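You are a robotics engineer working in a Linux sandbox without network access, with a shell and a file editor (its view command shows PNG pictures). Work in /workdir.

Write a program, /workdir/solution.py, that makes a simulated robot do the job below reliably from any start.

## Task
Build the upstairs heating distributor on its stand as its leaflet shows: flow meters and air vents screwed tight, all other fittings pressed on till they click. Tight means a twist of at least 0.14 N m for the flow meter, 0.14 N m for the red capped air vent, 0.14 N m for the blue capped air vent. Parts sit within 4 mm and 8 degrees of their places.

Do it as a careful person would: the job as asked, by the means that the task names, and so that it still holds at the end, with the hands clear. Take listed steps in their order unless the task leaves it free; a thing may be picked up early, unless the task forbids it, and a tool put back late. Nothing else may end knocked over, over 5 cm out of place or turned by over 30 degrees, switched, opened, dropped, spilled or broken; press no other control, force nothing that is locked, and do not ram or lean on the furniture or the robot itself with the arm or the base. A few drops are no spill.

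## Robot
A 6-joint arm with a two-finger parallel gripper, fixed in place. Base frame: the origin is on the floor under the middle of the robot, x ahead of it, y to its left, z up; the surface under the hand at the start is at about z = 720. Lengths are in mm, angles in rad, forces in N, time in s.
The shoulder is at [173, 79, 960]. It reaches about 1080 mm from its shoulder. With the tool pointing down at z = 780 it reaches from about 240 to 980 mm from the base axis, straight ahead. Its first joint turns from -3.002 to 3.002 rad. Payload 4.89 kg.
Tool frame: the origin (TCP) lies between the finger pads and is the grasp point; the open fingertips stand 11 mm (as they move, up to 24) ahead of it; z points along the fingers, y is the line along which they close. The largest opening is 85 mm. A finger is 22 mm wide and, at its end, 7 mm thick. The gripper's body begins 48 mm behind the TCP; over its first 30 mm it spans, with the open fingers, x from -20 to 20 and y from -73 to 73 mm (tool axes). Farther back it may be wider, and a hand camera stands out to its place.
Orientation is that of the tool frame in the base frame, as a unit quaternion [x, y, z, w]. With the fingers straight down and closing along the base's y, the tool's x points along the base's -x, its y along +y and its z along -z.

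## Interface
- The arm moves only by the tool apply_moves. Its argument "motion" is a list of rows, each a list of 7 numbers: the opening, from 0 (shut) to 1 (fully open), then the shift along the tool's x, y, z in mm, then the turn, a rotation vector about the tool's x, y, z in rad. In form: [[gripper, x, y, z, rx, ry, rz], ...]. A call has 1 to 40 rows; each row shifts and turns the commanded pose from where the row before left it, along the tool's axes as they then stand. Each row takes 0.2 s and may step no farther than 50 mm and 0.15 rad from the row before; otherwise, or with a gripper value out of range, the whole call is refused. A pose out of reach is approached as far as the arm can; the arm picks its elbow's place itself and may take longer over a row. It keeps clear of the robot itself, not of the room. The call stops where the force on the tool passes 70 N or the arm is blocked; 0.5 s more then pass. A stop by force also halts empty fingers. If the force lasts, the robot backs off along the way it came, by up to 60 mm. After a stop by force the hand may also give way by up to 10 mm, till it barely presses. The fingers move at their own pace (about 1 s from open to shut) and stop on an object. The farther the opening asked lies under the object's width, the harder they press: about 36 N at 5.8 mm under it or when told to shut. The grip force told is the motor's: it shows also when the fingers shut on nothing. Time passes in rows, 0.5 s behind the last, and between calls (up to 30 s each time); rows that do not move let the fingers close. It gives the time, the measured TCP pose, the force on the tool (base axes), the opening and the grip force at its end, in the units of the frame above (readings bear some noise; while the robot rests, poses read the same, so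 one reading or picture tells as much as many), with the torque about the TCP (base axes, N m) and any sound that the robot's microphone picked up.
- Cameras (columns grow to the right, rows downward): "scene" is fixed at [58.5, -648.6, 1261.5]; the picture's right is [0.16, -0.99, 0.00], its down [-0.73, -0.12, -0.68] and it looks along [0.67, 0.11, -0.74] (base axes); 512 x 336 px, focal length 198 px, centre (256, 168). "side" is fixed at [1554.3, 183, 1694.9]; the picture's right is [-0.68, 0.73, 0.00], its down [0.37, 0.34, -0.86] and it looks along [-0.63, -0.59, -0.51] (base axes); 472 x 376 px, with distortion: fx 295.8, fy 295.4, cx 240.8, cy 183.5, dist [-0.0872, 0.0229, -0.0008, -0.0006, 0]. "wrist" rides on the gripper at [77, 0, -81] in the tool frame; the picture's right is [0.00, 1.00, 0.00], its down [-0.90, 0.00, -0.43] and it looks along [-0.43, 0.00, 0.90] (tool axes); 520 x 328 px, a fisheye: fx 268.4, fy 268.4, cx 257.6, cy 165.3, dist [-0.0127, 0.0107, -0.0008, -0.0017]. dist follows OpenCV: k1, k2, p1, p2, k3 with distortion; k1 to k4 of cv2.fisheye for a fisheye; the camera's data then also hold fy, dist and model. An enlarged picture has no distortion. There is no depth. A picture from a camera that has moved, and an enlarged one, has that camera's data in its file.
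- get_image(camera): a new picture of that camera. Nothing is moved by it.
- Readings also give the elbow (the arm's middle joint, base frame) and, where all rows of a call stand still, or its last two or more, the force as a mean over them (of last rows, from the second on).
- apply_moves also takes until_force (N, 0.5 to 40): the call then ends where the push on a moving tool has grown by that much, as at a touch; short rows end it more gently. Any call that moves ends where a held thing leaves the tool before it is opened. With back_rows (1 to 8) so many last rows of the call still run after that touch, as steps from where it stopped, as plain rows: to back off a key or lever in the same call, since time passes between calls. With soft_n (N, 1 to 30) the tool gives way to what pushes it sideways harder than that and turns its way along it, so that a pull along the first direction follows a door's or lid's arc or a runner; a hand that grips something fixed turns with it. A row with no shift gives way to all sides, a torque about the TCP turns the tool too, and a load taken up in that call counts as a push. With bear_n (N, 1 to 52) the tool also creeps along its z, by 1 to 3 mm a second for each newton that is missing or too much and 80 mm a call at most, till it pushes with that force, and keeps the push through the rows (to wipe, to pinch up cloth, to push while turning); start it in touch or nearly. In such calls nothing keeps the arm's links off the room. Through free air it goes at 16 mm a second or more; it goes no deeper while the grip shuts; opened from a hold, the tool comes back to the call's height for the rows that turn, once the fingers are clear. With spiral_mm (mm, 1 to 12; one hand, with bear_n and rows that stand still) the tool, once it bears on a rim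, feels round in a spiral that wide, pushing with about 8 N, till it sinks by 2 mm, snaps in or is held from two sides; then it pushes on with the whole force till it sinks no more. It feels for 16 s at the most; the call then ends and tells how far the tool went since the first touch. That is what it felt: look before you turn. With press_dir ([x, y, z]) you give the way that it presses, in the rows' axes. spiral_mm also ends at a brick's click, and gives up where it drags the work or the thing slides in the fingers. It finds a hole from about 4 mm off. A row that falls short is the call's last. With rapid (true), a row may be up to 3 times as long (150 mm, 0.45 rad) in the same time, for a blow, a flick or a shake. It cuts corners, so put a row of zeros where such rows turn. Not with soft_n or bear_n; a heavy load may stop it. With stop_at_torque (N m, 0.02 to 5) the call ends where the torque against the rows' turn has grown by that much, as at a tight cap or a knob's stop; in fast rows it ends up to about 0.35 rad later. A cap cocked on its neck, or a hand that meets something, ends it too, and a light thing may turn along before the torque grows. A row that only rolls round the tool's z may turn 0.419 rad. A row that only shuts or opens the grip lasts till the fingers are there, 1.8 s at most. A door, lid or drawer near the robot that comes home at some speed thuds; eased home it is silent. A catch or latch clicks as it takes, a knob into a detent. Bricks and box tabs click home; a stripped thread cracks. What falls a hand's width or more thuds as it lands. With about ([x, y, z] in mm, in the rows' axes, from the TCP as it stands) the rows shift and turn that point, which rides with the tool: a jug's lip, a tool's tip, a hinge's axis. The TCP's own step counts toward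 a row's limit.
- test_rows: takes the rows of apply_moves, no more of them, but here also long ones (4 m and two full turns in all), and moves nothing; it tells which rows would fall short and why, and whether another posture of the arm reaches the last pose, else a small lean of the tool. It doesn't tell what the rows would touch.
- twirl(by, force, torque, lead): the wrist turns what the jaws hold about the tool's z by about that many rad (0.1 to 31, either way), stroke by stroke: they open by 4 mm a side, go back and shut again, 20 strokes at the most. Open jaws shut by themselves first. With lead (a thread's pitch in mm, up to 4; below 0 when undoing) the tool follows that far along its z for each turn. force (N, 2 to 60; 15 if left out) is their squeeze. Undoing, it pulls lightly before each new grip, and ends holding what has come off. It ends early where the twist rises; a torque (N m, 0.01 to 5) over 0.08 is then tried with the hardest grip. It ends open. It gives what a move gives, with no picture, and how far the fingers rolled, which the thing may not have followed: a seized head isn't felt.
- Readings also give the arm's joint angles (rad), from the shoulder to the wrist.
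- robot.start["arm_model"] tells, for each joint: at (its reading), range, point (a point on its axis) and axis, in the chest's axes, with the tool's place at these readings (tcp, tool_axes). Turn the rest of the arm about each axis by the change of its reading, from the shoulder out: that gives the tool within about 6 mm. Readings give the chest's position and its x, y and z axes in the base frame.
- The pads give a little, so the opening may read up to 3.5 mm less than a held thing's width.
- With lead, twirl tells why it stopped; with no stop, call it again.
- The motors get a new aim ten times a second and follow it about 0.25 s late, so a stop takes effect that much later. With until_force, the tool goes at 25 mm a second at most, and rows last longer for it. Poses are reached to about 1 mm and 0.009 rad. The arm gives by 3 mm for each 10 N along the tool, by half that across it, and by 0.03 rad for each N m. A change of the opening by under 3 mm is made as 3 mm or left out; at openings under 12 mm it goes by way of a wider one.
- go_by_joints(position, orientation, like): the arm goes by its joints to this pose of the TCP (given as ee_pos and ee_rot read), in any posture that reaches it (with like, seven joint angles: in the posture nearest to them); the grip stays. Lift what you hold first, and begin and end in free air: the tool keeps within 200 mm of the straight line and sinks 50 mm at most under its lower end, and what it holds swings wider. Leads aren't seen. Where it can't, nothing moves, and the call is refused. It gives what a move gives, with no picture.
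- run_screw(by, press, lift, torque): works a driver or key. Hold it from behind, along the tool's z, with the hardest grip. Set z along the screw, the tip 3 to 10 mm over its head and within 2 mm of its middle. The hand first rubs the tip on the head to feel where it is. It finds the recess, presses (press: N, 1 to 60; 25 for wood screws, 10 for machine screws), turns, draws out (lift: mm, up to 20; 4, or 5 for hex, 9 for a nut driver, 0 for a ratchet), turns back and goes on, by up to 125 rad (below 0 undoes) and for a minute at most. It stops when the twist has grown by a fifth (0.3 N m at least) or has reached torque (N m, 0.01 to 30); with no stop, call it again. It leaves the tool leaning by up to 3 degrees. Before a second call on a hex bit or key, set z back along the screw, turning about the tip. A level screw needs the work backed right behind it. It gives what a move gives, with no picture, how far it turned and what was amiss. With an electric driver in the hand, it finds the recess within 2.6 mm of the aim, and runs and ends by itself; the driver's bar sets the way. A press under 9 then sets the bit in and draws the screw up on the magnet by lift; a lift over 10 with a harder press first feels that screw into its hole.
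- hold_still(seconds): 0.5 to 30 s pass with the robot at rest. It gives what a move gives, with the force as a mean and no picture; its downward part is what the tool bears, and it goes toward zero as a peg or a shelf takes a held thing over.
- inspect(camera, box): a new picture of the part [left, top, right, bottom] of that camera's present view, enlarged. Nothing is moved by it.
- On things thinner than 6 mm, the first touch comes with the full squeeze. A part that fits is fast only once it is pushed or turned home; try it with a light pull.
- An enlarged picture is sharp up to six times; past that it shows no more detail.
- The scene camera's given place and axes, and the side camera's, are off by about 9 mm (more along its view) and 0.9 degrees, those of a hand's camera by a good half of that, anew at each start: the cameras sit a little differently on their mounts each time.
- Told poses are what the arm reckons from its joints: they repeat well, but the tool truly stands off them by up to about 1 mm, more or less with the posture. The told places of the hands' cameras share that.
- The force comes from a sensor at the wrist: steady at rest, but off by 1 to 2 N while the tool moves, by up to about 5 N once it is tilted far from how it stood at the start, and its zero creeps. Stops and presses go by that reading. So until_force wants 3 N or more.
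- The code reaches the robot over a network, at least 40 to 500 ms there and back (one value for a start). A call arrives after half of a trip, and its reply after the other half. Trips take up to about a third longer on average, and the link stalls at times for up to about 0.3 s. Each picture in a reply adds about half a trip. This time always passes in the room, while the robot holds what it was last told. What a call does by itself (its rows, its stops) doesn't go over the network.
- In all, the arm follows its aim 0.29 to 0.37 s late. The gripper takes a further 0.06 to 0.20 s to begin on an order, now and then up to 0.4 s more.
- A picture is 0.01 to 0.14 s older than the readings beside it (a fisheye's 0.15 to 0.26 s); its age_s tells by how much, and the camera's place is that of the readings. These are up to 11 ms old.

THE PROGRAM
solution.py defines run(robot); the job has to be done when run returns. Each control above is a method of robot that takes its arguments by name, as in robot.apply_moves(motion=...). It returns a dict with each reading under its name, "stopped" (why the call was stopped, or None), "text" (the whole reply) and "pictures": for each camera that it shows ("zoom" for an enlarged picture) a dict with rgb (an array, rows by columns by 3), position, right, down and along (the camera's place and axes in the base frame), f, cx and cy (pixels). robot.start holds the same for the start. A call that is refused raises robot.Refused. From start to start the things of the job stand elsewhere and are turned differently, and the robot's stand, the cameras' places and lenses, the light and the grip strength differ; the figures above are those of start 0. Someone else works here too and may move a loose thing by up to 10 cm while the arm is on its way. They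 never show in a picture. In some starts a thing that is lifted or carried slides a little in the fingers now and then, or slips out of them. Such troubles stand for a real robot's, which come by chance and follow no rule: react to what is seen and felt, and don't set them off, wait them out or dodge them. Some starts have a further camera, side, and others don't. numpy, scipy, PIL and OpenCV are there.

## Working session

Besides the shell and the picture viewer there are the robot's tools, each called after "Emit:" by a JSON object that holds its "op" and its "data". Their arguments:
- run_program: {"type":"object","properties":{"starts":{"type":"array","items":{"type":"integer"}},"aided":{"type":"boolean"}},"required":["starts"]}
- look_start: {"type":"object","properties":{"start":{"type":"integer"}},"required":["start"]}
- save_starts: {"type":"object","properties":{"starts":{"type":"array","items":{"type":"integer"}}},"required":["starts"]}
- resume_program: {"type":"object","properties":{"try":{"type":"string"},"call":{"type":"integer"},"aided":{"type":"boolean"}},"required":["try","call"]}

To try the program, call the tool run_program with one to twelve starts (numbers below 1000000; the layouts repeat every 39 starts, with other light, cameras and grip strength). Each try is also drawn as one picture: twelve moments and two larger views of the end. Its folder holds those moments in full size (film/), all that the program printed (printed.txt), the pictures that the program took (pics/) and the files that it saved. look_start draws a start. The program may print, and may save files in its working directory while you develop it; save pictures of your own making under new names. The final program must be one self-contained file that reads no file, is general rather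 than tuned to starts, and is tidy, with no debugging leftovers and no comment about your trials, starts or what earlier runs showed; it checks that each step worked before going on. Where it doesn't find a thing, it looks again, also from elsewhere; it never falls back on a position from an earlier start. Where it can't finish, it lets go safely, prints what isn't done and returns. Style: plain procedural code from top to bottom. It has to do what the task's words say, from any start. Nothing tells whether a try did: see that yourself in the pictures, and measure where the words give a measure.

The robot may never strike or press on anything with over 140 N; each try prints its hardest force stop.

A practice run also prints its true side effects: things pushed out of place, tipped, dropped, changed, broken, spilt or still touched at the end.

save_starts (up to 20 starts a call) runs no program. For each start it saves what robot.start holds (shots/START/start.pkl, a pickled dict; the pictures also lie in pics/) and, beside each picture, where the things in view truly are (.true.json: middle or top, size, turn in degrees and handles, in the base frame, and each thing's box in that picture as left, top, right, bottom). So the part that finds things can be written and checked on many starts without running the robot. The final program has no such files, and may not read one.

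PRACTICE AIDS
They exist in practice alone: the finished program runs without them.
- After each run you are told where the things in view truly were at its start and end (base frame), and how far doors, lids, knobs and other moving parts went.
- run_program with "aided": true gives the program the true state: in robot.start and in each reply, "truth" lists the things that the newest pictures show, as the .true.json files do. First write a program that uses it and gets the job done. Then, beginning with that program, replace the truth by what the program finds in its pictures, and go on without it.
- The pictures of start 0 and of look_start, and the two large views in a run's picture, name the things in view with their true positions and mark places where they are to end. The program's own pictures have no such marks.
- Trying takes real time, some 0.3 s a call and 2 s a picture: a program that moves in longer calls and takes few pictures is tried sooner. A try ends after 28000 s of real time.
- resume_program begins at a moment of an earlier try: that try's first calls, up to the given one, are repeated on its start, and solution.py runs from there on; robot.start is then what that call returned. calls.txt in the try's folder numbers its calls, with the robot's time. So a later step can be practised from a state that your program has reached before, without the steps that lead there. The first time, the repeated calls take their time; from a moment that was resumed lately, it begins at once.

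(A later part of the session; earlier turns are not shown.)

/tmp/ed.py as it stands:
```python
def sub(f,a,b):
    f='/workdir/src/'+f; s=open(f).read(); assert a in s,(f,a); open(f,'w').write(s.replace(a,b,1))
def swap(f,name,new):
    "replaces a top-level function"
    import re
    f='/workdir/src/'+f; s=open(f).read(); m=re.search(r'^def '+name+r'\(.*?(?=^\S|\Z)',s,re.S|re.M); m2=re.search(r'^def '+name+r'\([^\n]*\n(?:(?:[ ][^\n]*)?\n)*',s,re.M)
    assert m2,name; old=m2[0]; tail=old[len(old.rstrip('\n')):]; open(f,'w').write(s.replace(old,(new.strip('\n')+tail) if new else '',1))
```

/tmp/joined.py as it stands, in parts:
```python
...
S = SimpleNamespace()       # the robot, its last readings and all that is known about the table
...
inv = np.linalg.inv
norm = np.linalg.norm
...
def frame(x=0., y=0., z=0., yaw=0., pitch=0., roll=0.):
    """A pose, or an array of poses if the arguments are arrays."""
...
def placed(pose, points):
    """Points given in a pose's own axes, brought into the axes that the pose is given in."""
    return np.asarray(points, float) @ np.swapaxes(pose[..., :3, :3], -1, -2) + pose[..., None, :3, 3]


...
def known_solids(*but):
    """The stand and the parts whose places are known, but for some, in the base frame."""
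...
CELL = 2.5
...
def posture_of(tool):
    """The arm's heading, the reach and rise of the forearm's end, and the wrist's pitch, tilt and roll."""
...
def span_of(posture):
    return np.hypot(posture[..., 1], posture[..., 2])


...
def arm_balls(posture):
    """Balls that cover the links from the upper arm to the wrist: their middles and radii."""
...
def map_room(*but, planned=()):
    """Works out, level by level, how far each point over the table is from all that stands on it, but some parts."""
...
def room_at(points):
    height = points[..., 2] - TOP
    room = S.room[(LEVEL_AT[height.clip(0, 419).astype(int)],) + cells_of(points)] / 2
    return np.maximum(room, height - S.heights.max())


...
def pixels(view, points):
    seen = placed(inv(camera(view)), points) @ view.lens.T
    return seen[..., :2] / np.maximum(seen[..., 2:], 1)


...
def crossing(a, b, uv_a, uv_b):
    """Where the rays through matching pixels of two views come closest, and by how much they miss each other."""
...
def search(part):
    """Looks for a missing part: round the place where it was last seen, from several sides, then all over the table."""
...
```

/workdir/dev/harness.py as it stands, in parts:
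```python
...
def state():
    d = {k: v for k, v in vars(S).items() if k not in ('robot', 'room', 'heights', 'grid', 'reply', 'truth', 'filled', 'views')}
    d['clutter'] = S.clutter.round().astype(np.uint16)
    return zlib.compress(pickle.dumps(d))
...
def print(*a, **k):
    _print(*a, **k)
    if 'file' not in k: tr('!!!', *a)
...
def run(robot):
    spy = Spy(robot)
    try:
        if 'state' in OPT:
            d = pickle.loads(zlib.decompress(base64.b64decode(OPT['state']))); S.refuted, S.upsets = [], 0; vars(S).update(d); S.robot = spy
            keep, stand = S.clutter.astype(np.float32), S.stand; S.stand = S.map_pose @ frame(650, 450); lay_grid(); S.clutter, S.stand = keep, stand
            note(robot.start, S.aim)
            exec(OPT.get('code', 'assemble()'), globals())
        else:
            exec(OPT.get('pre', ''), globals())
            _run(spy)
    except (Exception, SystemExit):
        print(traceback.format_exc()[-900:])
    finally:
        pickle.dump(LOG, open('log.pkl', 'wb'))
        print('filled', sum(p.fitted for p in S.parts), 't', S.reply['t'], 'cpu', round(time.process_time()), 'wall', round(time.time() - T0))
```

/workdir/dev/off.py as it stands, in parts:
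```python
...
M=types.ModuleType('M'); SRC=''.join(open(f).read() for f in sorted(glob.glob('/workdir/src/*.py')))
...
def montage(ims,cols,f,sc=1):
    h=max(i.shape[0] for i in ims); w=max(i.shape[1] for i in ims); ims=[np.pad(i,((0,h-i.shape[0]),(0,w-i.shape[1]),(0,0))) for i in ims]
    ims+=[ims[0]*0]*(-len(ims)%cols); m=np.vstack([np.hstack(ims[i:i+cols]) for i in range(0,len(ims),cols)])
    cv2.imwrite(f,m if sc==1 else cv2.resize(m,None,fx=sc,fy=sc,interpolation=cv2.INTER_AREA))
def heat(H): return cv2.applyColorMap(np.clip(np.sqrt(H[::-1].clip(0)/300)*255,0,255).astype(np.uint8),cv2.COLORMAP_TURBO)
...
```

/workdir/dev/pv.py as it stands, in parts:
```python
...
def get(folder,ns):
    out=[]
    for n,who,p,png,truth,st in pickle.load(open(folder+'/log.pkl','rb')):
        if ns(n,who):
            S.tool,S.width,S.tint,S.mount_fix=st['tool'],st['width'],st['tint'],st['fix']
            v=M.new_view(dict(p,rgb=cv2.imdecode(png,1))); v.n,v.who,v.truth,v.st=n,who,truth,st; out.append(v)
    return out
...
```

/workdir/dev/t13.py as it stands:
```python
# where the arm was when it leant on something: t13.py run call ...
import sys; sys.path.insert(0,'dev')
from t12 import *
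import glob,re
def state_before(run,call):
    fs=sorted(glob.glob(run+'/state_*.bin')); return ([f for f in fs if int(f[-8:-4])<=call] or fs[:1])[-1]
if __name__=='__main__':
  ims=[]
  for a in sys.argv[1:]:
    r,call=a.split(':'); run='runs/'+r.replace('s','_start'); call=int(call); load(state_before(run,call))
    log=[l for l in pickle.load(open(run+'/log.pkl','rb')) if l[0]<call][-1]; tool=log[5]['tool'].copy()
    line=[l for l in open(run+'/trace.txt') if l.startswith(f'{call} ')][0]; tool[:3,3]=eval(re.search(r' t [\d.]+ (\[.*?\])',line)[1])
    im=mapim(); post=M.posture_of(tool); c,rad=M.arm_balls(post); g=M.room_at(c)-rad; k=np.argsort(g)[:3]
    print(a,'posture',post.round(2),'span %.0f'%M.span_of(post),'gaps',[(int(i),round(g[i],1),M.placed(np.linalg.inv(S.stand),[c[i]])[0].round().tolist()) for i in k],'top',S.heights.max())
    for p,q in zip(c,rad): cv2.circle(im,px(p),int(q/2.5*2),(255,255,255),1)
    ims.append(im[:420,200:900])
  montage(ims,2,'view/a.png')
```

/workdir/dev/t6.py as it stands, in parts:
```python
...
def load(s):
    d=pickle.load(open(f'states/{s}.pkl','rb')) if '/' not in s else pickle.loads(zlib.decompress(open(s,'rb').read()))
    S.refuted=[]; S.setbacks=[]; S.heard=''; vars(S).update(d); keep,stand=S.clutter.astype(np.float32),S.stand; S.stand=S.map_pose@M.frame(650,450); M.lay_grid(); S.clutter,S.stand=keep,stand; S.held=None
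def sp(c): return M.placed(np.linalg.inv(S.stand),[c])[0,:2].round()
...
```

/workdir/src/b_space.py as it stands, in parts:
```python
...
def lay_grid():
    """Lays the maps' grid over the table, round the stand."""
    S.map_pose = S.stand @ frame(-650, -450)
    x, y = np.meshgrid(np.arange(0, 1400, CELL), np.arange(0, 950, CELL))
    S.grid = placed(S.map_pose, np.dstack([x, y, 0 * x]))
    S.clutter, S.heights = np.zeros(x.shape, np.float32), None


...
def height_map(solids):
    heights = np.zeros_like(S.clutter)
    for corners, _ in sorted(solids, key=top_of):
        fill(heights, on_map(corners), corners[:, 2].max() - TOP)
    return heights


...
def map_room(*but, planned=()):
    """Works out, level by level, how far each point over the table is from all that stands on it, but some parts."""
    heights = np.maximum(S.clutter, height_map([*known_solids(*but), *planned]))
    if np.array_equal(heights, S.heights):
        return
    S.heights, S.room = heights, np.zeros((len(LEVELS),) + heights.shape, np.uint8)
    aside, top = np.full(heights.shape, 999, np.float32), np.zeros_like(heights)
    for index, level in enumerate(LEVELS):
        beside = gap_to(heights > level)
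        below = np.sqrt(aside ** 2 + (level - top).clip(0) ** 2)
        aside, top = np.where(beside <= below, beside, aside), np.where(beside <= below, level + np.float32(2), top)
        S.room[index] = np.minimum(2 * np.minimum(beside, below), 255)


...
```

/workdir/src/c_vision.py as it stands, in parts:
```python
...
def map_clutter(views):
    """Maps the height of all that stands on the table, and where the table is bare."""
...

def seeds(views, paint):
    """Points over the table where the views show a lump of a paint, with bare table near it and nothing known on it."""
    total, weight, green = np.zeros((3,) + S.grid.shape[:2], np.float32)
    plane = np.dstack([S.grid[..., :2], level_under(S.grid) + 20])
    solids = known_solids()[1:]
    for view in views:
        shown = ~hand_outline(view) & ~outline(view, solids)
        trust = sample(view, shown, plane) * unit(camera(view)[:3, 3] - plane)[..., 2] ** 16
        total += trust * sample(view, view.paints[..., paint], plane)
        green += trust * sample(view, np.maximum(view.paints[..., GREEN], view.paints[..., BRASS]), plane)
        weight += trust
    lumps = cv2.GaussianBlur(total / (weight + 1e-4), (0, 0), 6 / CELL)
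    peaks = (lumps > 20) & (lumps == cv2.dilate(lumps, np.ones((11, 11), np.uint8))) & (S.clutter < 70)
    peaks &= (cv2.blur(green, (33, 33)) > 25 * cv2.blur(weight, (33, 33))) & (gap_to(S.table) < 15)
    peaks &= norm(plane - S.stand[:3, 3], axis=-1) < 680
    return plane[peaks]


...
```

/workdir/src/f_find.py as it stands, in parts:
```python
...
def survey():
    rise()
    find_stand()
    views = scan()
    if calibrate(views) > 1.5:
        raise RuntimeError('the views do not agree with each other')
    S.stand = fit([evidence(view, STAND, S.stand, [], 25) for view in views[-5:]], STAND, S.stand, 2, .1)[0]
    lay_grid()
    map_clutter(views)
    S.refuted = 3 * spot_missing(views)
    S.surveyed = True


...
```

```bash
cd /workdir && python - <<'EOF'
import json,glob
for f in sorted(glob.glob('/workdir/shots/6/pics/*.true.json'))[:1]:
    d=json.load(open(f)); 
    for x in (d if isinstance(d,list) else d.get('things',d)): print({k:v for k,v in x.items() if k!='box'})
EOF
cat > dev/t16.py <<'EOF'
# the map's high points in the upper arm's axes at contacts
import sys; sys.path.insert(0,'dev')
from t13 import *
for a in sys.argv[1:]:
    r,call=a.split(':'); run='runs/'+r.replace('s','_start'); call=int(call); load(state_before(run,call))
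    log=[l for l in pickle.load(open(run+'/log.pkl','rb')) if l[0]<call][-1]; tool=log[5]['tool'].copy()
    line=[l for l in open(run+'/trace.txt') if l.startswith(f'{call} ')][0]; tool[:3,3]=eval(re.search(r' t [\d.]+ (\[.*?\])',line)[1])
    post=M.posture_of(tool); heading,reach,rise=post[:3]; span=M.span_of(post)
    slope=np.arctan2(rise,reach)+np.arccos((span**2+425**2-392**2)/(2*span*425))
    F=M.frame(*M.SHOULDER,heading,-slope)@M.frame(y=138)
    k=(S.clutter>150)&S.table; P=S.grid[k]+S.clutter[k][:,None]*M.UP; q=M.placed(np.linalg.inv(F),P)
    d=np.hypot(np.hypot(q[:,1],q[:,2]),(q[:,0]-425).clip(0))
    print(a,line.split(' w ')[-1].strip()[5:],'slope %.1f'%np.degrees(slope),'nearest',q[d.argmin()].round(),round(d.min()),'top',S.clutter[k].max())
    for y in range(-140,81,20):
        m=abs(q[:,1]-y)<3
        if m.any(): i=np.argmax(q[m][:,2]); print('   y',y,q[m][i][[0,2]].round(),end='')
    print()
EOF
python dev/t16.py 031s84:95 031s84:103 031s92:119 031s92:127 031s93:248 031s93:261; grep -h "leant on" runs/031_start93/trace.txt runs/031_start92/trace.txt | sed 's/F \[.*w / /' | cut -c1-200
```

```text
{'name': 'flow bar', 'centre': [641.0, -547.0, 750.0], 'size': [417.0, 41.0, 58.0], 'yaw': 45.0, 'tilt': 0, 'foot_top_z': [721.0, 779.0]}
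{'name': 'return bar', 'centre': [686.0, -592.0, 750.0], 'size': [417.0, 41.0, 58.0], 'yaw': 45.0, 'tilt': 0, 'foot_top_z': [721.0, 779.0]}
{'name': 'saddle clip', 'centre': [425.0, -723.0, 731.0], 'size': [20.0, 55.0, 23.0], 'yaw': 171.0, 'tilt': 0, 'foot_top_z': [720.0, 743.0]}
{'name': 'saddle clip', 'centre': [358.0, -574.0, 731.0], 'size': [20.0, 55.0, 23.0], 'yaw': 152.0, 'tilt': 0, 'foot_top_z': [720.0, 743.0]}
{'name': 'saddle clip', 'centre': [312.0, -484.0, 731.0], 'size': [20.0, 55.0, 23.0], 'yaw': 11.0, 'tilt': 0, 'foot_top_z': [720.0, 743.0]}
{'name': 'saddle clip', 'centre': [481.0, -759.0, 731.0], 'size': [20.0, 55.0, 23.0], 'yaw': -50.0, 'tilt': 0, 'foot_top_z': [720.0, 743.0]}
{'name': 'flow meter', 'centre': [714.0, -251.0, 733.0], 'size': [26.0, 26.0, 58.0], 'yaw': 105.0, 'tilt': 91, 'foot_top_z': [719.0, 746.0]}
{'name': 'flow meter', 'centre': [766.0, -319.0, 733.0], 'size': [26.0, 26.0, 58.0], 'yaw': -50.0, 'tilt': 91, 'foot_top_z': [719.0, 746.0]}
{'name': 'flow meter', 'centre': [895.0, -366.0, 733.0], 'size': [26.0, 26.0, 58.0], 'yaw': -52.0, 'tilt': 91, 'foot_top_z': [719.0, 746.0]}
{'name': 'flow meter', 'centre': [830.0, -248.0, 733.0], 'size': [26.0, 26.0, 58.0], 'yaw': -33.0, 'tilt': 91, 'foot_top_z': [719.0, 746.0]}
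{'name': 'red capped air vent', 'centre': [982.0, -306.0, 735.0], 'size': [30.0, 30.0, 50.0], 'yaw': 120.0, 'tilt': 91, 'foot_top_z': [720.0, 750.0]}
{'name': 'blue capped air vent', 'centre': [252.0, -714.0, 735.0], 'size': [30.0, 30.0, 50.0], 'yaw': 170.0, 'tilt': 91, 'foot_top_z': [720.0, 750.0]}
{'name': 'valve actuator', 'centre': [725.0, -142.0, 740.0], 'size': [40.0, 40.0, 51.0], 'yaw': 130.0, 'tilt': 91, 'foot_top_z': [719.0, 760.0]}
{'name': 'valve actuator', 'centre': [764.0, -25.0, 740.0], 'size': [40.0, 40.0, 51.0], 'yaw': -2.0, 'tilt': 91, 'foot_top_z': [719.0, 760.0]}
{'name': 'valve actuator', 'centre': [645.0, -166.0, 740.0], 'size': [40.0, 40.0, 51.0], 'yaw': 149.0, 'tilt': 91, 'foot_top_z': [719.0, 760.0]}
{'name': 'valve actuator', 'centre': [822.0, -94.0, 740.0], 'size': [40.0, 40.0, 51.0], 'yaw': -112.0, 'tilt': 91, 'foot_top_z': [719.0, 760.0]}
031s84:95 the upper arm leant on something, up to 28 N slope 14.0 nearest [404. -48. -90.] 102 top 268.0
   y -140 [350. -60.]   y -120 [360. -62.]   y -100 [372. -66.]   y -80 [387. -82.]   y -60 [398. -89.]   y -40 [ 415. -114.]
031s84:103 the upper arm leant on something, up to 33 N slope 13.6 nearest [405. -50. -88.] 101 top 268.0
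   y -140 [352. -58.]   y -120 [362. -60.]   y -100 [376. -74.]   y -80 [388. -79.]   y -60 [399. -86.]   y -40 [ 419. -112.]
031s92:119 the upper arm leant on something, up to 9 N slope 15.4 nearest [338.   1. -72.] 72 top 274.0
   y -140 [272. -55.]   y -120 [282. -58.]   y -100 [290. -61.]   y -80 [303. -65.]   y -60 [316. -67.]   y -40 [326. -70.]   y -20 [334. -72.]   y 0 [338. -72.]   y 20 [350. -75.]   y 40 [358. -77.]   y 60 [367. -76.]
031s92:127 the upper arm leant on something, up to 12 N slope 15.4 nearest [338.   0. -72.] 72 top 274.0
   y -140 [272. -55.]   y -120 [282. -58.]   y -100 [290. -61.]   y -80 [303. -65.]   y -60 [317. -67.]   y -40 [327. -70.]   y -20 [334. -72.]   y 0 [338. -72.]   y 20 [351. -75.]   y 40 [359. -77.]   y 60 [368. -76.]
031s93:248 the upper arm leant on something, up to 37 N slope 12.6 nearest [385. -70. -70.] 99 top 264.0
   y -140 [337. -56.]   y -120 [350. -59.]   y -100 [362. -62.]   y -80 [376. -65.]   y -60 [394. -83.]
031s93:261 the upper arm leant on something, up to 38 N slope 13.0 nearest [385. -69. -73.] 100 top 264.0
   y -140 [335. -58.]   y -120 [348. -61.]   y -100 [362. -64.]   y -80 [374. -67.]   y -60 [393. -86.]
248 take/lower 9 {'until_force': 7} t 720.0 [853.7, 3.9, 752.9]  42.5 the upper arm leant on something, up to 37 N
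249 recover/back_off 5  t 721.8 [853.0, 4.5, 808.7]  42.5 the upper arm leant on something, up to 37 N
250 recover/back_off 3  t 723.1 [853.4, 4.3, 830.2]  42.5 the upper arm leant on something, up to 11 N
251 recheck/look_at/travel 4  t 727.5 [859.7, 1.6, 831.7]  85.1 the upper arm leant on something, up to 12 N
253 recheck/look_at/travel 5  t 733.8 [857.8, -0.9, 831.7]  85.1 the upper arm leant on something, up to 9 N
261 take/lower 9 {'until_force': 7} t 750.4 [853.3, 3.7, 752.5]  42.5 the upper arm leant on something, up to 38 N
262 recover/back_off 5  t 752.1 [852.8, 4.4, 807.9]  42.5 the upper arm leant on something, up to 38 N
263 recover/back_off 3  t 753.4 [853.3, 4.1, 829.9]  42.5 the upper arm leant on something, up to 11 N
264 recover/back_off 1  t 754.4 [853.0, 4.4, 833.8]  42.5 the upper arm leant on something, up to 15 N
265 recheck/look_at/travel 31  t 764.2 [657.1, -102.4, 829.9]  85.1 the upper arm leant on something, up to 16 N
119 draw_in/take/lower 9 {'until_force': 7} t 325.9 [1007.5, -151.8, 755.4]  42.2 the upper arm leant on something, up to 9 N
120 recover/back_off 5  t 328.0 [992.7, -146.7, 811.7]  42.2 the upper arm leant on something, up to 9 N
127 draw_in/take/lower 9 {'until_force': 7} t 347.2 [1007.4, -151.5, 754.6]  42.2 the upper arm leant on something, up to 12 N
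128 recover/back_off 5  t 349.3 [992.4, -146.3, 811.5]  42.2 the upper arm leant on something, up to 12 N
```

```bash
cd /workdir && grep -h picture runs/031_start84/trace.txt | awk '$1<46{printf "%s ",$1}'; cat > dev/t17.py <<'EOF'
# the map's ridge drawn into pictures: t17.py run calls
import sys; sys.path.insert(0,'dev')
from t13 import *
from pv import get
run='runs/'+sys.argv[1].replace('s','_start'); ns=[int(x) for x in sys.argv[2].split(',')]; vs=get(run,lambda n,w:n in ns); load(state_before(run,0)); ims=[]
k=(S.clutter>S.clutter.max()*0+255)&S.table; P=S.grid[k]+S.clutter[k][:,None]*M.UP
for v in vs:
    im=v.rgb[...,::-1].copy()
    for u in M.pixels(v,P): cv2.circle(im,(int(u[0]),int(u[1])),1,(0,255,255),-1)
    cv2.putText(im,str(v.n),(5,20),0,.7,(255,255,0),2); ims.append(im)
montage(ims,3,'view/a.png',.8)
EOF
python dev/t17.py 031s84 3,25,27,29,35,37
```

```text
3 6 8 10 12 15 17 19 21 23 25 27 29 31 33 35 37 39 41 43 45 
```

View /workdir/view/a.png

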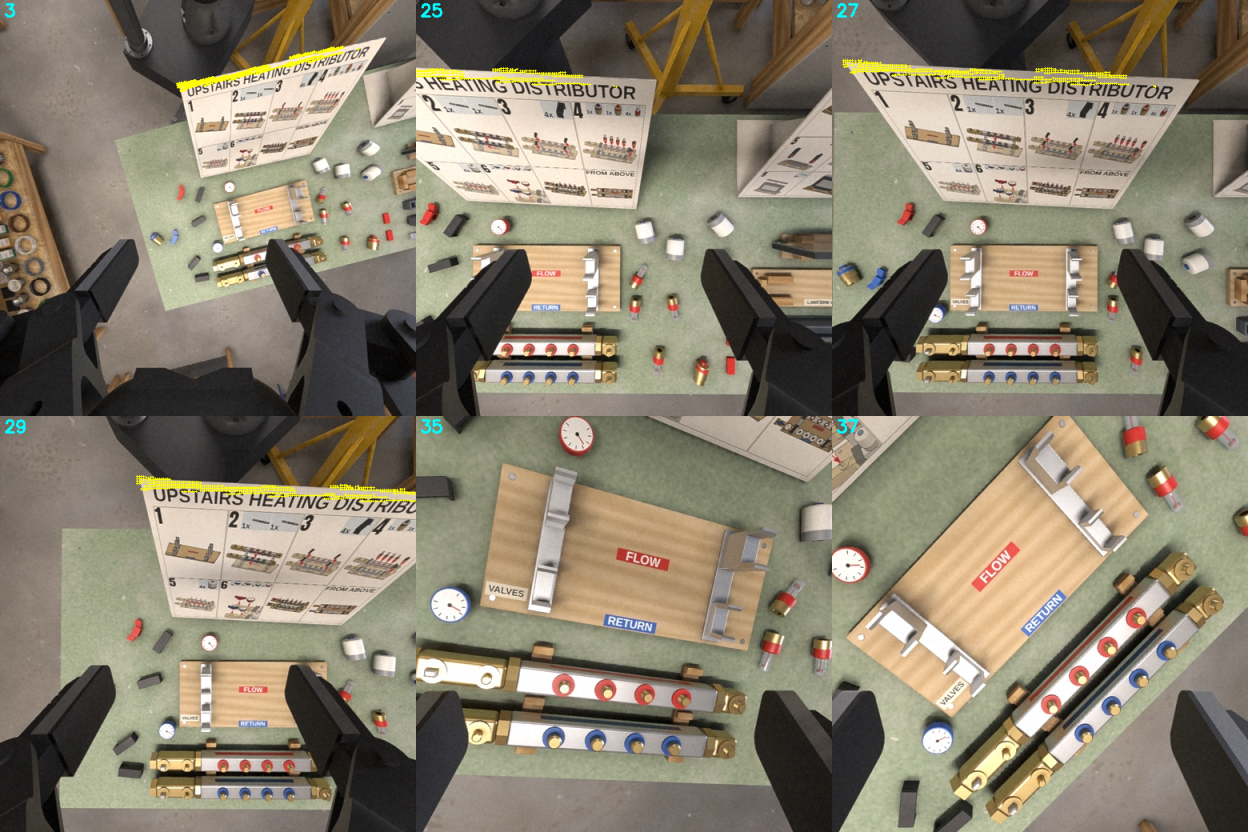

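```bash
cd /workdir && ls runs/031_start92/film runs/031_start93/film; python - <<'EOF'
import cv2,numpy as np,glob
ims=[]
for f in ['start0/pics/000_side.png']+sorted(glob.glob('shots/*/pics/000_side.png'))[:3]:
    im=cv2.imread(f); print(f,im.shape); ims.append(cv2.resize(im,(708,564),interpolation=cv2.INTER_CUBIC))
cv2.imwrite('view/a.png',np.vstack([np.hstack(ims[:2]),np.hstack(ims[2:4])]))
EOF
```

```text
runs/031_start92/film:
00_0s.png
01_40s.png
02_123s.png
03_181s.png
04_262s.png
05_370s.png
06_573s.png
07_884s.png
08_1229s.png
09_1441s.png
10_1836s.png
11_2098s.png

runs/031_start93/film:
00_0s.png
01_41s.png
02_106s.png
03_161s.png
04_229s.png
05_330s.png
06_465s.png
07_781s.png
08_1116s.png
09_1371s.png
10_1622s.png
11_1864s.png
start0/pics/000_side.png (376, 472, 3)
shots/0/pics/000_side.png (376, 472, 3)
shots/1/pics/000_side.png (376, 472, 3)
shots/10/pics/000_side.png (376, 472, 3)
```

View /workdir/view/a.png

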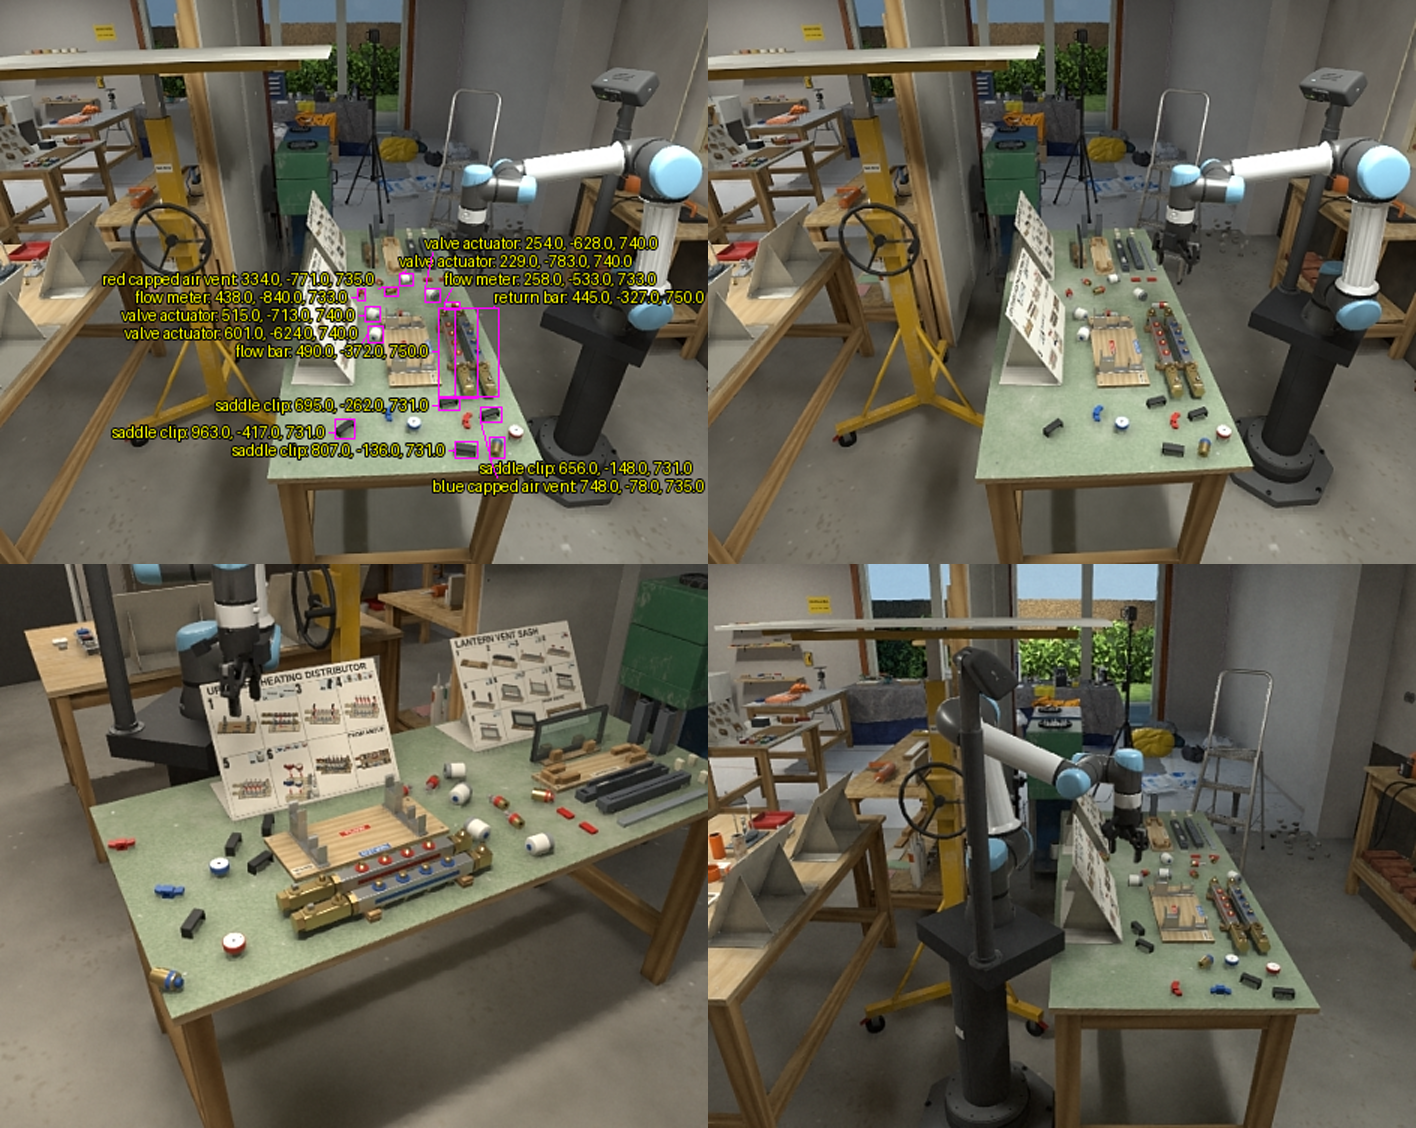

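```bash
cd /workdir && cat > dev/t18.py <<'EOF'
import sys; sys.path.insert(0,'dev')
from t13 import *
from pv import get
run='runs/031_start84'; vs=get(run,lambda n,w:n in (3,25,27,29)); load(state_before(run,0)); v={x.n:x for x in vs}
def tri(a,ua,b,ub):
    p,m=M.crossing(v[a],v[b],np.array([ua])/.8,np.array([ub])/.8); print(M.placed(np.linalg.inv(S.stand),p),m); return p[0]
R=tri(25,(656-416,79),27,(1201-832,77)); tri(3,(386,38),27,(1201-832,77)); L=tri(27,(846-832,63),29,(141,481-416))
k=(S.clutter>240)&S.table; q=M.placed(np.linalg.inv(S.stand),S.grid[k]+S.clutter[k][:,None]*M.UP)
for x in range(-280,220,30):
    m=abs(q[:,0]-x)<15
    if m.any(): print(x,q[m][q[m][:,2].argmax()].round(),q[m][:,1].max().round(),end='; ')
for call in (95,):
    log=[l for l in pickle.load(open(run+'/log.pkl','rb')) if l[0]<call][-1]; tool=log[5]['tool'].copy()
    line=[l for l in open(run+'/trace.txt') if l.startswith(f'{call} ')][0]; tool[:3,3]=eval(re.search(r' t [\d.]+ (\[.*?\])',line)[1])
    post=M.posture_of(tool); heading,reach,rise=post[:3]; span=M.span_of(post)
    slope=np.arctan2(rise,reach)+np.arccos((span**2+425**2-392**2)/(2*span*425))
    F=M.frame(*M.SHOULDER,heading,-slope)@M.frame(y=138); print('\n',span,M.placed(np.linalg.inv(F),np.linspace(R,L,12)).round())
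EOF
python dev/t18.py
```

```text
[[224.49 320.69 266.92]] [-2.1]
[[225.48 319.65 264.55]] [4.3]
[[-192.63  337.72  265.78]] [1.3]
-190 [-192.  335.  264.] 345.0; -160 [-157.  332.  260.] 345.0; -130 [-125.  330.  261.] 340.0; -100 [-112.  335.  260.] 335.0; -70 [-85. 330. 259.] 335.0; -40 [-37. 330. 262.] 335.0; -10 [-25. 330. 261.] 333.0; 20 [ 33. 330. 265.] 332.0; 50 [ 62. 330. 268.] 333.0; 80 [ 65. 328. 267.] 330.0; 110 [105. 322. 267.] 328.0; 140 [125. 323. 266.] 325.0; 170 [175. 318. 258.] 318.0; 200 [203. 313. 250.] 315.0; 
 756.7952841051033 [[ 412.  -26.  -75.]
 [ 395.  -60.  -71.]
 [ 377.  -93.  -66.]
 [ 360. -126.  -62.]
 [ 343. -160.  -58.]
 [ 325. -193.  -54.]
 [ 308. -227.  -49.]
 [ 290. -260.  -45.]
 [ 273. -294.  -41.]
 [ 256. -327.  -37.]
 [ 238. -361.  -33.]
 [ 221. -394.  -28.]]
```

```bash
cd /workdir && cat dev/ed.py dev/reg.sh dev/t7.py && python - <<'EOF'
import sys; sys.path.insert(0,'dev')
from ed import *
sub('c_vision.py','''def seeds(views, paint):''','''def map_leaflets():
    """Maps each large flat slope in the clutter as a whole board, from its foot to its top edge."""
    count, labels = cv2.connectedComponents(((S.clutter > 70) & S.table).astype(np.uint8))
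    cells = np.dstack([*np.indices(labels.shape), np.ones(labels.shape)])
    for tall in (labels == label for label in range(1, count)):
        if tall.sum() < 2000:
            continue
        plane = least_squares(lambda plane: cells[tall] @ plane - S.clutter[tall], (0, 0, 150), loss='soft_l1').x
        slope, along = cells @ plane, cells @ (-plane[1], plane[0], 0)
        flat = tall & (abs(slope - S.clutter) < 8)
        if flat.sum() > .6 * tall.sum():
            whole = (along == along.clip(*np.quantile(along[flat], (.001, .999)))) & (slope < np.quantile(slope[flat], .998))
            S.leaflets = np.maximum(S.leaflets, slope * whole, dtype=np.float32)


def seeds(views, paint):''')
sub('b_space.py','''    S.clutter, S.heights = np.zeros(x.shape, np.float32), None''','''    S.clutter, S.leaflets, S.heights = np.zeros(x.shape, np.float32), np.zeros(x.shape, np.float32), None''')
sub('b_space.py','''    heights = np.maximum(S.clutter, height_map([*known_solids(*but), *planned]))''','''    heights = np.max([S.clutter, S.leaflets, height_map([*known_solids(*but), *planned])], 0)''')
sub('f_find.py','''    map_clutter(views)
''','''    map_clutter(views)
    map_leaflets()
''')
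sub('../dev/t6.py','''S.clutter,S.stand=keep,stand; S.held=None''','''S.clutter,S.stand=keep,stand; S.held=None; M.map_leaflets()''')
sub('../dev/harness.py','''S.clutter, S.stand = keep, stand
''','''S.clutter, S.stand = keep, stand; map_leaflets()
''')
sub('../dev/harness.py',"""'grid', 'reply'""","""'grid', 'leaflets', 'reply'""")
EOF
cat > dev/t19.py <<'EOF'
# fitted leaflets of all layouts
import sys; sys.path.insert(0,'dev')
from t12 import *
ims=[]
for s in sys.argv[1:]:
    load(s); k=(S.leaflets>0); q=M.placed(np.linalg.inv(S.stand),S.grid); own=k&(q[...,0]<300)
    d=(S.leaflets-S.clutter)[own]
    print(s,'top',S.leaflets[own].max().round(),'x',q[own][:,0].min().round(),q[own][:,0].max().round(),'y',q[own][:,1].min().round(),q[own][:,1].max().round(),'area',own.sum(),'other',(k&~own).sum(),'diff',np.quantile(d,[.01,.5,.99]).round(),end=' | ' if len(ims)%2==0 else '\n')
    ims.append(np.hstack([heat(S.clutter)[:200,60:],heat(S.leaflets)[:200,60:]]))
montage(ims[:6],1,'view/a.png')
EOF
python dev/t19.py 0 1 2 3 4 5 6 8 9 10 11 12 13 14 15 16 17 18 19 20 33 37
```

```text
def sub(f,a,b):
    f='/workdir/src/'+f; s=open(f).read(); assert a in s,(f,a); open(f,'w').write(s.replace(a,b,1))
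def swap(f,name,new):
    "replaces a top-level function"
    import re
    f='/workdir/src/'+f; s=open(f).read(); m=re.search(r'^def '+name+r'\(.*?(?=^\S|\Z)',s,re.S|re.M); m2=re.search(r'^def '+name+r'\([^\n]*\n(?:(?:[ ][^\n]*)?\n)*',s,re.M)
    assert m2,name; old=m2[0]; tail=old[len(old.rstrip('\n')):]; open(f,'w').write(s.replace(old,(new.strip('\n')+tail) if new else '',1))
cd /workdir; (python dev/t7.py runs/022_start{35,37,17,20,21} runs/014_start{1,10,11} runs/017_start{4,6} > /tmp/o1.txt &  python dev/t7.py runs/019_start{0,2,3,8,9,13} runs/014_start5 runs/022_start{29,23,30} > /tmp/o2.txt; wait) 2>&1 | tail -3; cat /tmp/o1.txt /tmp/o2.txt | sed 's/np.float64//g; s/True calib.*//; s/runs.//; s/odd \[\]//; s/err \[[^]]*\] min trust//' | cut -c1-150 | tr '\n' ' ' | sed 's/ 0\([12]\)/\n0\1/g; s/  */ /g'
# survey vision on logged runs: t7.py folder...   (saves the state for planning tests)
import sys; sys.path.insert(0,'dev')
from off import *
import os
cv2.setNumThreads(1)
def kind_of(name):
    if 'handle' in name: return name.split()[0]+' handle'
    return NAMES[name]
def survey(folder):
    V=views_of(folder); S.tint=None; S.mount_fix=np.eye(4); S.held=None; S.refuted=[]; S.stand=None; T={}; Q=[]; E=[]
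    for v in V:
        v.paints=M.paints_of(v.rgb,v.lens[0,0]/(v.told[2,3]-720))
        if 'find_stand' in v.who and S.stand is None: S.stand=M.spot_stand(v); first=v is V[0]
        if 'scan' in v.who or 'find_stand' in v.who:
            for x in v.truth or []: T[x['name'],tuple(x['centre'])]=x
    T=list(T.values()); V=[v for v in V if 'scan' in v.who][:19]; res=M.calibrate(V)
    S.stand=M.fit([M.evidence(v,M.STAND,S.stand,[],25) for v in V[-5:]],M.STAND,S.stand,2,.1)[0]
    S.parts=[types.SimpleNamespace(kind=k,pose=None,last_seen=None,fitted=False) for st in M.STEPS for k,_,_ in st]
    M.lay_grid(); M.map_clutter(V); D=[]; mp=M.match_part; M.match_part=lambda *a:(D.append(mp(*a)),D[-1])[1]; t=time.time(); rest=M.spot_missing(V); M.match_part=mp; S.refuted=3*rest; D=[m for m in D if any(p.pose is m.pose for p in S.parts) or any((M.middle(m)==c).all() for c in rest)]
    fb=[x for x in T if x['name']=='flow bar'][0]; e=np.linalg.inv(M.frame(*fb['centre'][:2],720,np.radians(fb['yaw']))@M.frame(34,150))@S.stand
    sp=lambda c:M.placed(np.linalg.inv(S.stand),[c])[0,:2].round()
    print(folder,first,'calib %.2f'%res,'stand',e[:2,3],'%.2f'%np.degrees(e[1,0]),'base',sp(M.SHOULDER),'t %.0f'%(time.time()-t),len(T))
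    for p in S.parts:
        if p.pose is None: print('   MISSING',p.kind); continue
        c=M.middle(p); m=[m for m in D if m.pose is p.pose]; tt=[x for x in T if x['name'] in NAMES and kind_of(x['name'])==p.kind or 'handle' in x['name'] and kind_of(x['name'])==p.kind]
        if not tt: Q.append((p.kind[0]+p.kind.split()[1][0],sp(c).tolist(),round(p.pose[2,2]),round(sum(m[0].quality),2))); continue
        x=min(tt,key=lambda x:np.linalg.norm(c[:2]-x['centre'][:2])); ax=p.pose[:3,2] if x['tilt']>45 else p.pose[:3,0]
        dy=(np.degrees(np.arctan2(ax[1],ax[0]))-x['yaw']+180)%360-180; dy=(dy+90)%180-90 if p.kind=='clip' else 0 if 'dial' in p.kind else dy
        tilt=np.degrees(np.arccos(p.pose[2,2].clip(-1,1)))
        E.append((np.linalg.norm((c-x['centre'])[:2]),abs(dy)))
        if np.linalg.norm(c-x['centre'])>(7 if 'bar' in p.kind else 4.5) or min(abs(dy),abs(abs(dy)-90) if x['tilt']>45 else 99)>9 or abs(tilt-x['tilt'])>10 or (m and sum(m[0].quality)<1.2):
            print(f"   {p.kind:12s} at {sp(c)} err {(c-x['centre']).round(1)} yaw {dy:.0f} tilt {tilt:.0f}/{x['tilt']}",(round(m[0].score),np.array(m[0].quality)) if m else '')
    for m in D:
        if not any(p.pose is m.pose for p in S.parts) and m.trust>2.3: print('   unused',m.kind,sp(M.middle(m)),round(m.trust,2))
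    pickle.dump([(m.kind,sp(M.middle(m)),m.score,m.quality,any(p.pose is m.pose for p in S.parts),m.pose[2,2]) for m in D],open('states/D'+folder.split('start')[-1]+'.pkl','wb'))
    print('   err',np.median(E,0),'min trust',min((round(m.trust,2),m.kind) for m in D if any(p.pose is m.pose for p in S.parts)),'odd',[q for q in Q if q[2]!=('d'==q[0][1])])
    S.aim=S.tool=V[-1].tool; S.truth=T
    os.makedirs('states',exist_ok=True); pickle.dump({k:v for k,v in vars(S).items() if k not in('room','heights','grid')},open('states/'+folder.split('start')[-1]+'.pkl','wb'))
if __name__=='__main__':
    for f in sys.argv[1:]: survey(f)
0 top 269.0 x -165.0 272.0 y 157.0 340.0 area 10963 other 0 diff [-11.  -1.  22.] | 1 top 270.0 x -215.0 218.0 y 160.0 335.0 area 10774 other 0 diff [-20.  -0. 235.]
2 top 267.0 x -300.0 130.0 y 182.0 343.0 area 10549 other 0 diff [-13.  -1.  39.] | 3 top 271.0 x -342.0 90.0 y 175.0 343.0 area 10767 other 0 diff [-15.  -1.  40.]
4 top 272.0 x -203.0 230.0 y 160.0 332.0 area 10701 other 0 diff [-17.  -1.  17.] | 5 top 268.0 x -322.0 108.0 y 153.0 322.0 area 10597 other 0 diff [-16.  -0.  13.]
6 top 268.0 x -205.0 228.0 y 165.0 337.0 area 10654 other 0 diff [-15.  -0. 229.] | 8 top 272.0 x -285.0 148.0 y 172.0 340.0 area 10811 other 0 diff [-18.  -0.  36.]
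9 top 268.0 x -245.0 183.0 y 165.0 327.0 area 10559 other 0 diff [-12.  -0.  18.] | 10 top 269.0 x -185.0 240.0 y 193.0 348.0 area 10592 other 0 diff [-12.  -0. 238.]
11 top 270.0 x -203.0 228.0 y 147.0 318.0 area 10677 other 0 diff [-14.  -1. 227.] | 12 top 273.0 x -163.0 280.0 y 132.0 350.0 area 10988 other 0 diff [-12.  -1.  27.]
13 top 267.0 x -248.0 193.0 y 165.0 345.0 area 10726 other 0 diff [-14.  -1.  43.] | 14 top 271.0 x -318.0 120.0 y 165.0 347.0 area 10826 other 0 diff [-15.  -0.  24.]
15 top 268.0 x -245.0 185.0 y 157.0 312.0 area 10829 other 0 diff [-12.  -0. 238.] | 16 top 268.0 x -280.0 153.0 y 170.0 332.0 area 10762 other 0 diff [-23.  -0.  24.]
17 top 270.0 x -158.0 278.0 y 160.0 340.0 area 10697 other 0 diff [-18.  -0.  22.] | 18 top 272.0 x -280.0 160.0 y 160.0 353.0 area 10851 other 0 diff [-13.  -0.  23.]
19 top 267.0 x -215.0 218.0 y 182.0 350.0 area 10575 other 0 diff [-13.  -0.  42.] | 20 top 267.0 x -330.0 95.0 y 165.0 323.0 area 10579 other 0 diff [-11.  -0.  25.]
33 top 269.0 x -240.0 190.0 y 160.0 313.0 area 10472 other 0 diff [-15.  -1. 236.] | 37 top 271.0 x -258.0 187.0 y 150.0 343.0 area 10938 other 0 diff [-18.  -0.  27.]
```

View /workdir/view/a.png

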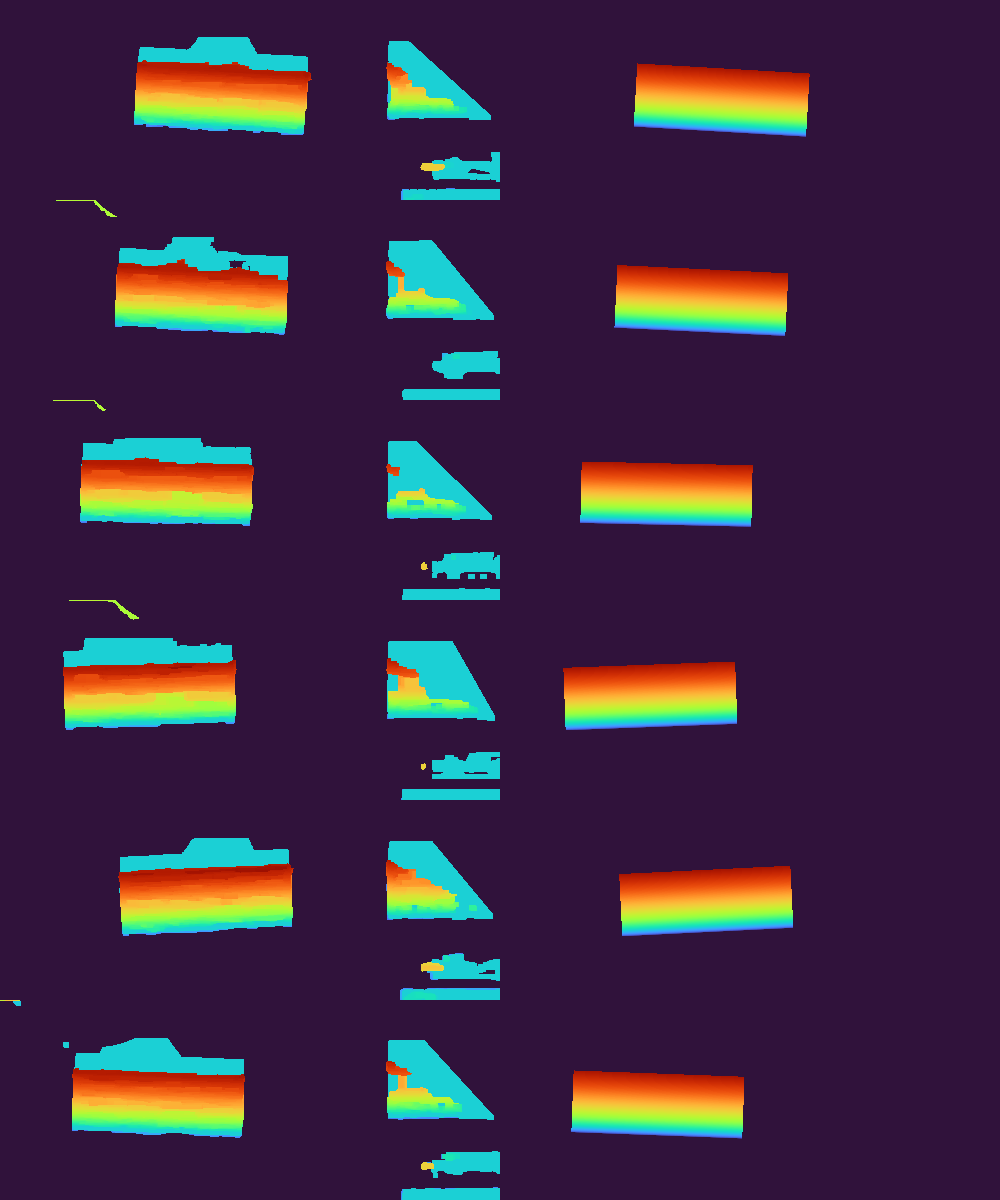

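```bash
cd /workdir && python - <<'EOF'
import sys; sys.path.insert(0,'dev')
from ed import *
swap('c_vision.py','map_leaflets','''
def map_leaflets():
    """Maps each steep flat slope in the clutter as a whole board, from its foot to its top edge."""
    count, labels = cv2.connectedComponents(((S.clutter > 70) & S.table).astype(np.uint8))
    cells = np.dstack([*np.indices(labels.shape), np.ones(labels.shape)])
    for tall in (labels == label for label in range(1, count) if (labels == label).sum() > 500):
        plane = least_squares(lambda plane: cells[tall] @ plane - S.clutter[tall], (0, 0, 150), loss='soft_l1').x
        slope, along = (cells @ plane).astype(np.float32), cells @ (-plane[1], plane[0], 0)
        flat = tall & (abs(slope - S.clutter) < 8)
        if flat.sum() > .5 * tall.sum() and norm(plane[:2]) > CELL:
            ends, top = np.quantile(along[flat], (.001, .999)), np.quantile(slope[flat], .998)
            board = (along == along.clip(*ends)) & (slope == slope.clip(0, top))
            S.clutter[board] = S.leaflets[board] = slope[board]
''')
EOF
python dev/t19.py 0 1 2 3 4 5 6 8 9 10 11 12 | cut -c1-250
cat > dev/t20.py <<'EOF'
# the leaflet's top edge in the upper arm's axes, for poses with and without contact
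import sys; sys.path.insert(0,'dev')
from t13 import *
free=np.full((9,9),-200.); hits=[]
for run in sorted(glob.glob('runs/03[01]_start*')):
    fs=sorted(glob.glob(run+'/state_*.bin'))
    if not fs: continue
    load(fs[0]); q=M.placed(np.linalg.inv(S.stand),S.grid); k=(S.leaflets>200)&(q[...,0]<300); P=S.grid[k]+(S.leaflets[k]-3)[:,None]*M.UP; P=P[P[:,2]<720+267]
    log={l[0]:l[5]['tool'] for l in pickle.load(open(run+'/log.pkl','rb'))}; rot=None; lines=[l for l in open(run+'/trace.txt') if l[0].isdigit()]
    for i,l in enumerate(lines):
        n=int(l.split()[0]); tool=None
        if n in log: tool=log[n]; rot=tool if 'take' in l else None; l=lines[i-1]
        elif rot is not None and 'take/' in l and 'travel' not in l: tool=rot.copy(); tool[:3,3]=eval(re.search(r' t [\d.]+ (\[.*?\])',l)[1])
        if tool is None: continue
        post=M.posture_of(tool); heading,reach,rise=post[:3]; span=M.span_of(post)
        slope=np.arctan2(rise,reach)+np.arccos((span**2+425**2-392**2)/(2*span*425))
        a=M.placed(np.linalg.inv(M.frame(*M.SHOULDER,heading,-slope)@M.frame(y=138)),P); a=a[(abs(a[:,1])<90)&(a[:,0]>150)&(a[:,0]<510)]
        if not len(a): continue
        if 'leant' in l:
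            e=[a[abs(a[:,1]-y)<4] for y in (-80,-60,-30,0,30,60)]; print(run[5:],n,l.split('up to')[1].strip(),[x[x[:,2].argmax()].round().astype(int).tolist() for x in e if len(x)])
        else: np.maximum.at(free,(((a[:,1]+90)//20).astype(int),((a[:,0]-150)//40).astype(int)),a[:,2])
print('x',np.arange(170,510,40)); print(np.c_[np.arange(-80,81,20),free].round().astype(int))
EOF
python dev/t20.py
```

```text
0 top 269.0 x -165.0 272.0 y 157.0 340.0 area 10963 other 3729 diff [0. 0. 0.] | 1 top 270.0 x -215.0 218.0 y 160.0 335.0 area 10774 other 4271 diff [0. 0. 0.]
2 top 267.0 x -300.0 130.0 y 182.0 343.0 area 10549 other 2221 diff [0. 0. 0.] | 3 top 271.0 x -342.0 90.0 y 175.0 343.0 area 10767 other 4906 diff [0. 0. 0.]
4 top 272.0 x -203.0 230.0 y 160.0 332.0 area 10701 other 4228 diff [0. 0. 0.] | 5 top 268.0 x -322.0 108.0 y 153.0 322.0 area 10597 other 4145 diff [0. 0. 0.]
6 top 268.0 x -205.0 228.0 y 165.0 337.0 area 10654 other 4094 diff [0. 0. 0.] | 8 top 272.0 x -285.0 148.0 y 172.0 340.0 area 10811 other 4049 diff [0. 0. 0.]
9 top 268.0 x -245.0 183.0 y 165.0 327.0 area 10559 other 4097 diff [0. 0. 0.] | 10 top 269.0 x -185.0 240.0 y 193.0 348.0 area 10592 other 3998 diff [0. 0. 0.]
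11 top 270.0 x -203.0 228.0 y 147.0 318.0 area 10677 other 4282 diff [0. 0. 0.] | 12 top 273.0 x -163.0 280.0 y 132.0 350.0 area 10988 other 4175 diff [0. 0. 0.]
031_start84 95 28 N [[381, -82, -68], [391, -62, -69], [406, -34, -75]]
031_start84 103 33 N [[382, -84, -66], [391, -64, -67], [408, -33, -73]]
031_start92 119 9 N [[307, -83, -57], [319, -58, -61], [334, -27, -66], [348, 2, -70], [363, 34, -74], [376, 61, -79]]
031_start92 127 12 N [[307, -83, -57], [320, -56, -61], [334, -27, -65], [348, 2, -70], [363, 33, -74], [376, 60, -78]]
031_start93 248 37 N [[375, -83, -64], [388, -63, -67]]
031_start93 261 38 N [[374, -82, -66], [386, -64, -69]]
x [170 210 250 290 330 370 410 450 490]
[[ -80 -127  -98  -73  -51  -73  -73  -87  -92 -200]
 [ -60 -105  -79  -72  -53  -70  -77  -79  -96 -148]
 [ -40  -90  -77  -71  -55  -61  -83  -92  -95 -122]
 [ -20  -83  -69  -72  -72  -57  -85  -95  -98 -136]
 [   0  -77  -69  -79  -66  -59  -80  -96 -102 -106]
 [  20  -65  -66  -73  -65  -61  -81  -96 -102 -107]
 [  40  -60  -64  -69  -64  -63  -83 -101 -103 -113]
 [  60  -52  -62  -62  -64  -65  -76 -105 -106 -114]
 [  80  -49  -61  -58  -58  -67  -68 -100 -127 -149]]
```

```bash
cd /workdir && cat > dev/t20.py <<'EOF'
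# the arm model's gaps for logged poses with and without contact
import sys; sys.path.insert(0,'dev')
from t13 import *
for run in sorted(glob.glob('runs/03[01]_start*')):
    fs=sorted(glob.glob(run+'/state_*.bin'))
    if not fs: continue
    load(fs[0]); S.parts=[]; M.map_room(); out=[]
    log={l[0]:l[5]['tool'] for l in pickle.load(open(run+'/log.pkl','rb'))}; rot=None; lines=[l for l in open(run+'/trace.txt') if l[0].isdigit()]
    for i,l in enumerate(lines):
        n=int(l.split()[0]); tool=None
        if n in log: tool=log[n]; rot=tool if 'take' in l else None; l=lines[i-1]
        elif rot is not None and 'take/lower' in l: tool=rot.copy(); tool[:3,3]=eval(re.search(r' t [\d.]+ (\[.*?\])',l)[1])
        if tool is None: continue
        c,r=M.arm_balls(M.posture_of(tool)); g=M.room_at(c)-r
        if 'leant' in l or g.min()<6: out.append(f"{n}{'*' if 'leant' in l else ''}:{g.min():.0f}@{g.argmin()}")
    if out: print(run[5:],*out)
EOF
python dev/t20.py
```

```text
030_start13 156:4@13 195:2@13
030_start19 148:2@13
030_start20 89:4@13
030_start36 129:3@7
030_start37 187:-0@17
031_start79 159:5@29 331:4@30
031_start84 95*:-16@14 103*:-16@14 225:4@13 645:6@28
031_start86 517:5@28
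031_start87 169:1@26 225:0@5 528:4@13
031_start88 96:-4@7 278:1@13
031_start90 128:4@13 167:-2@13
031_start92 119*:-4@13 127*:-4@13 135:-5@13
031_start93 246:-1@13 248*:-9@13 261*:-9@13
```

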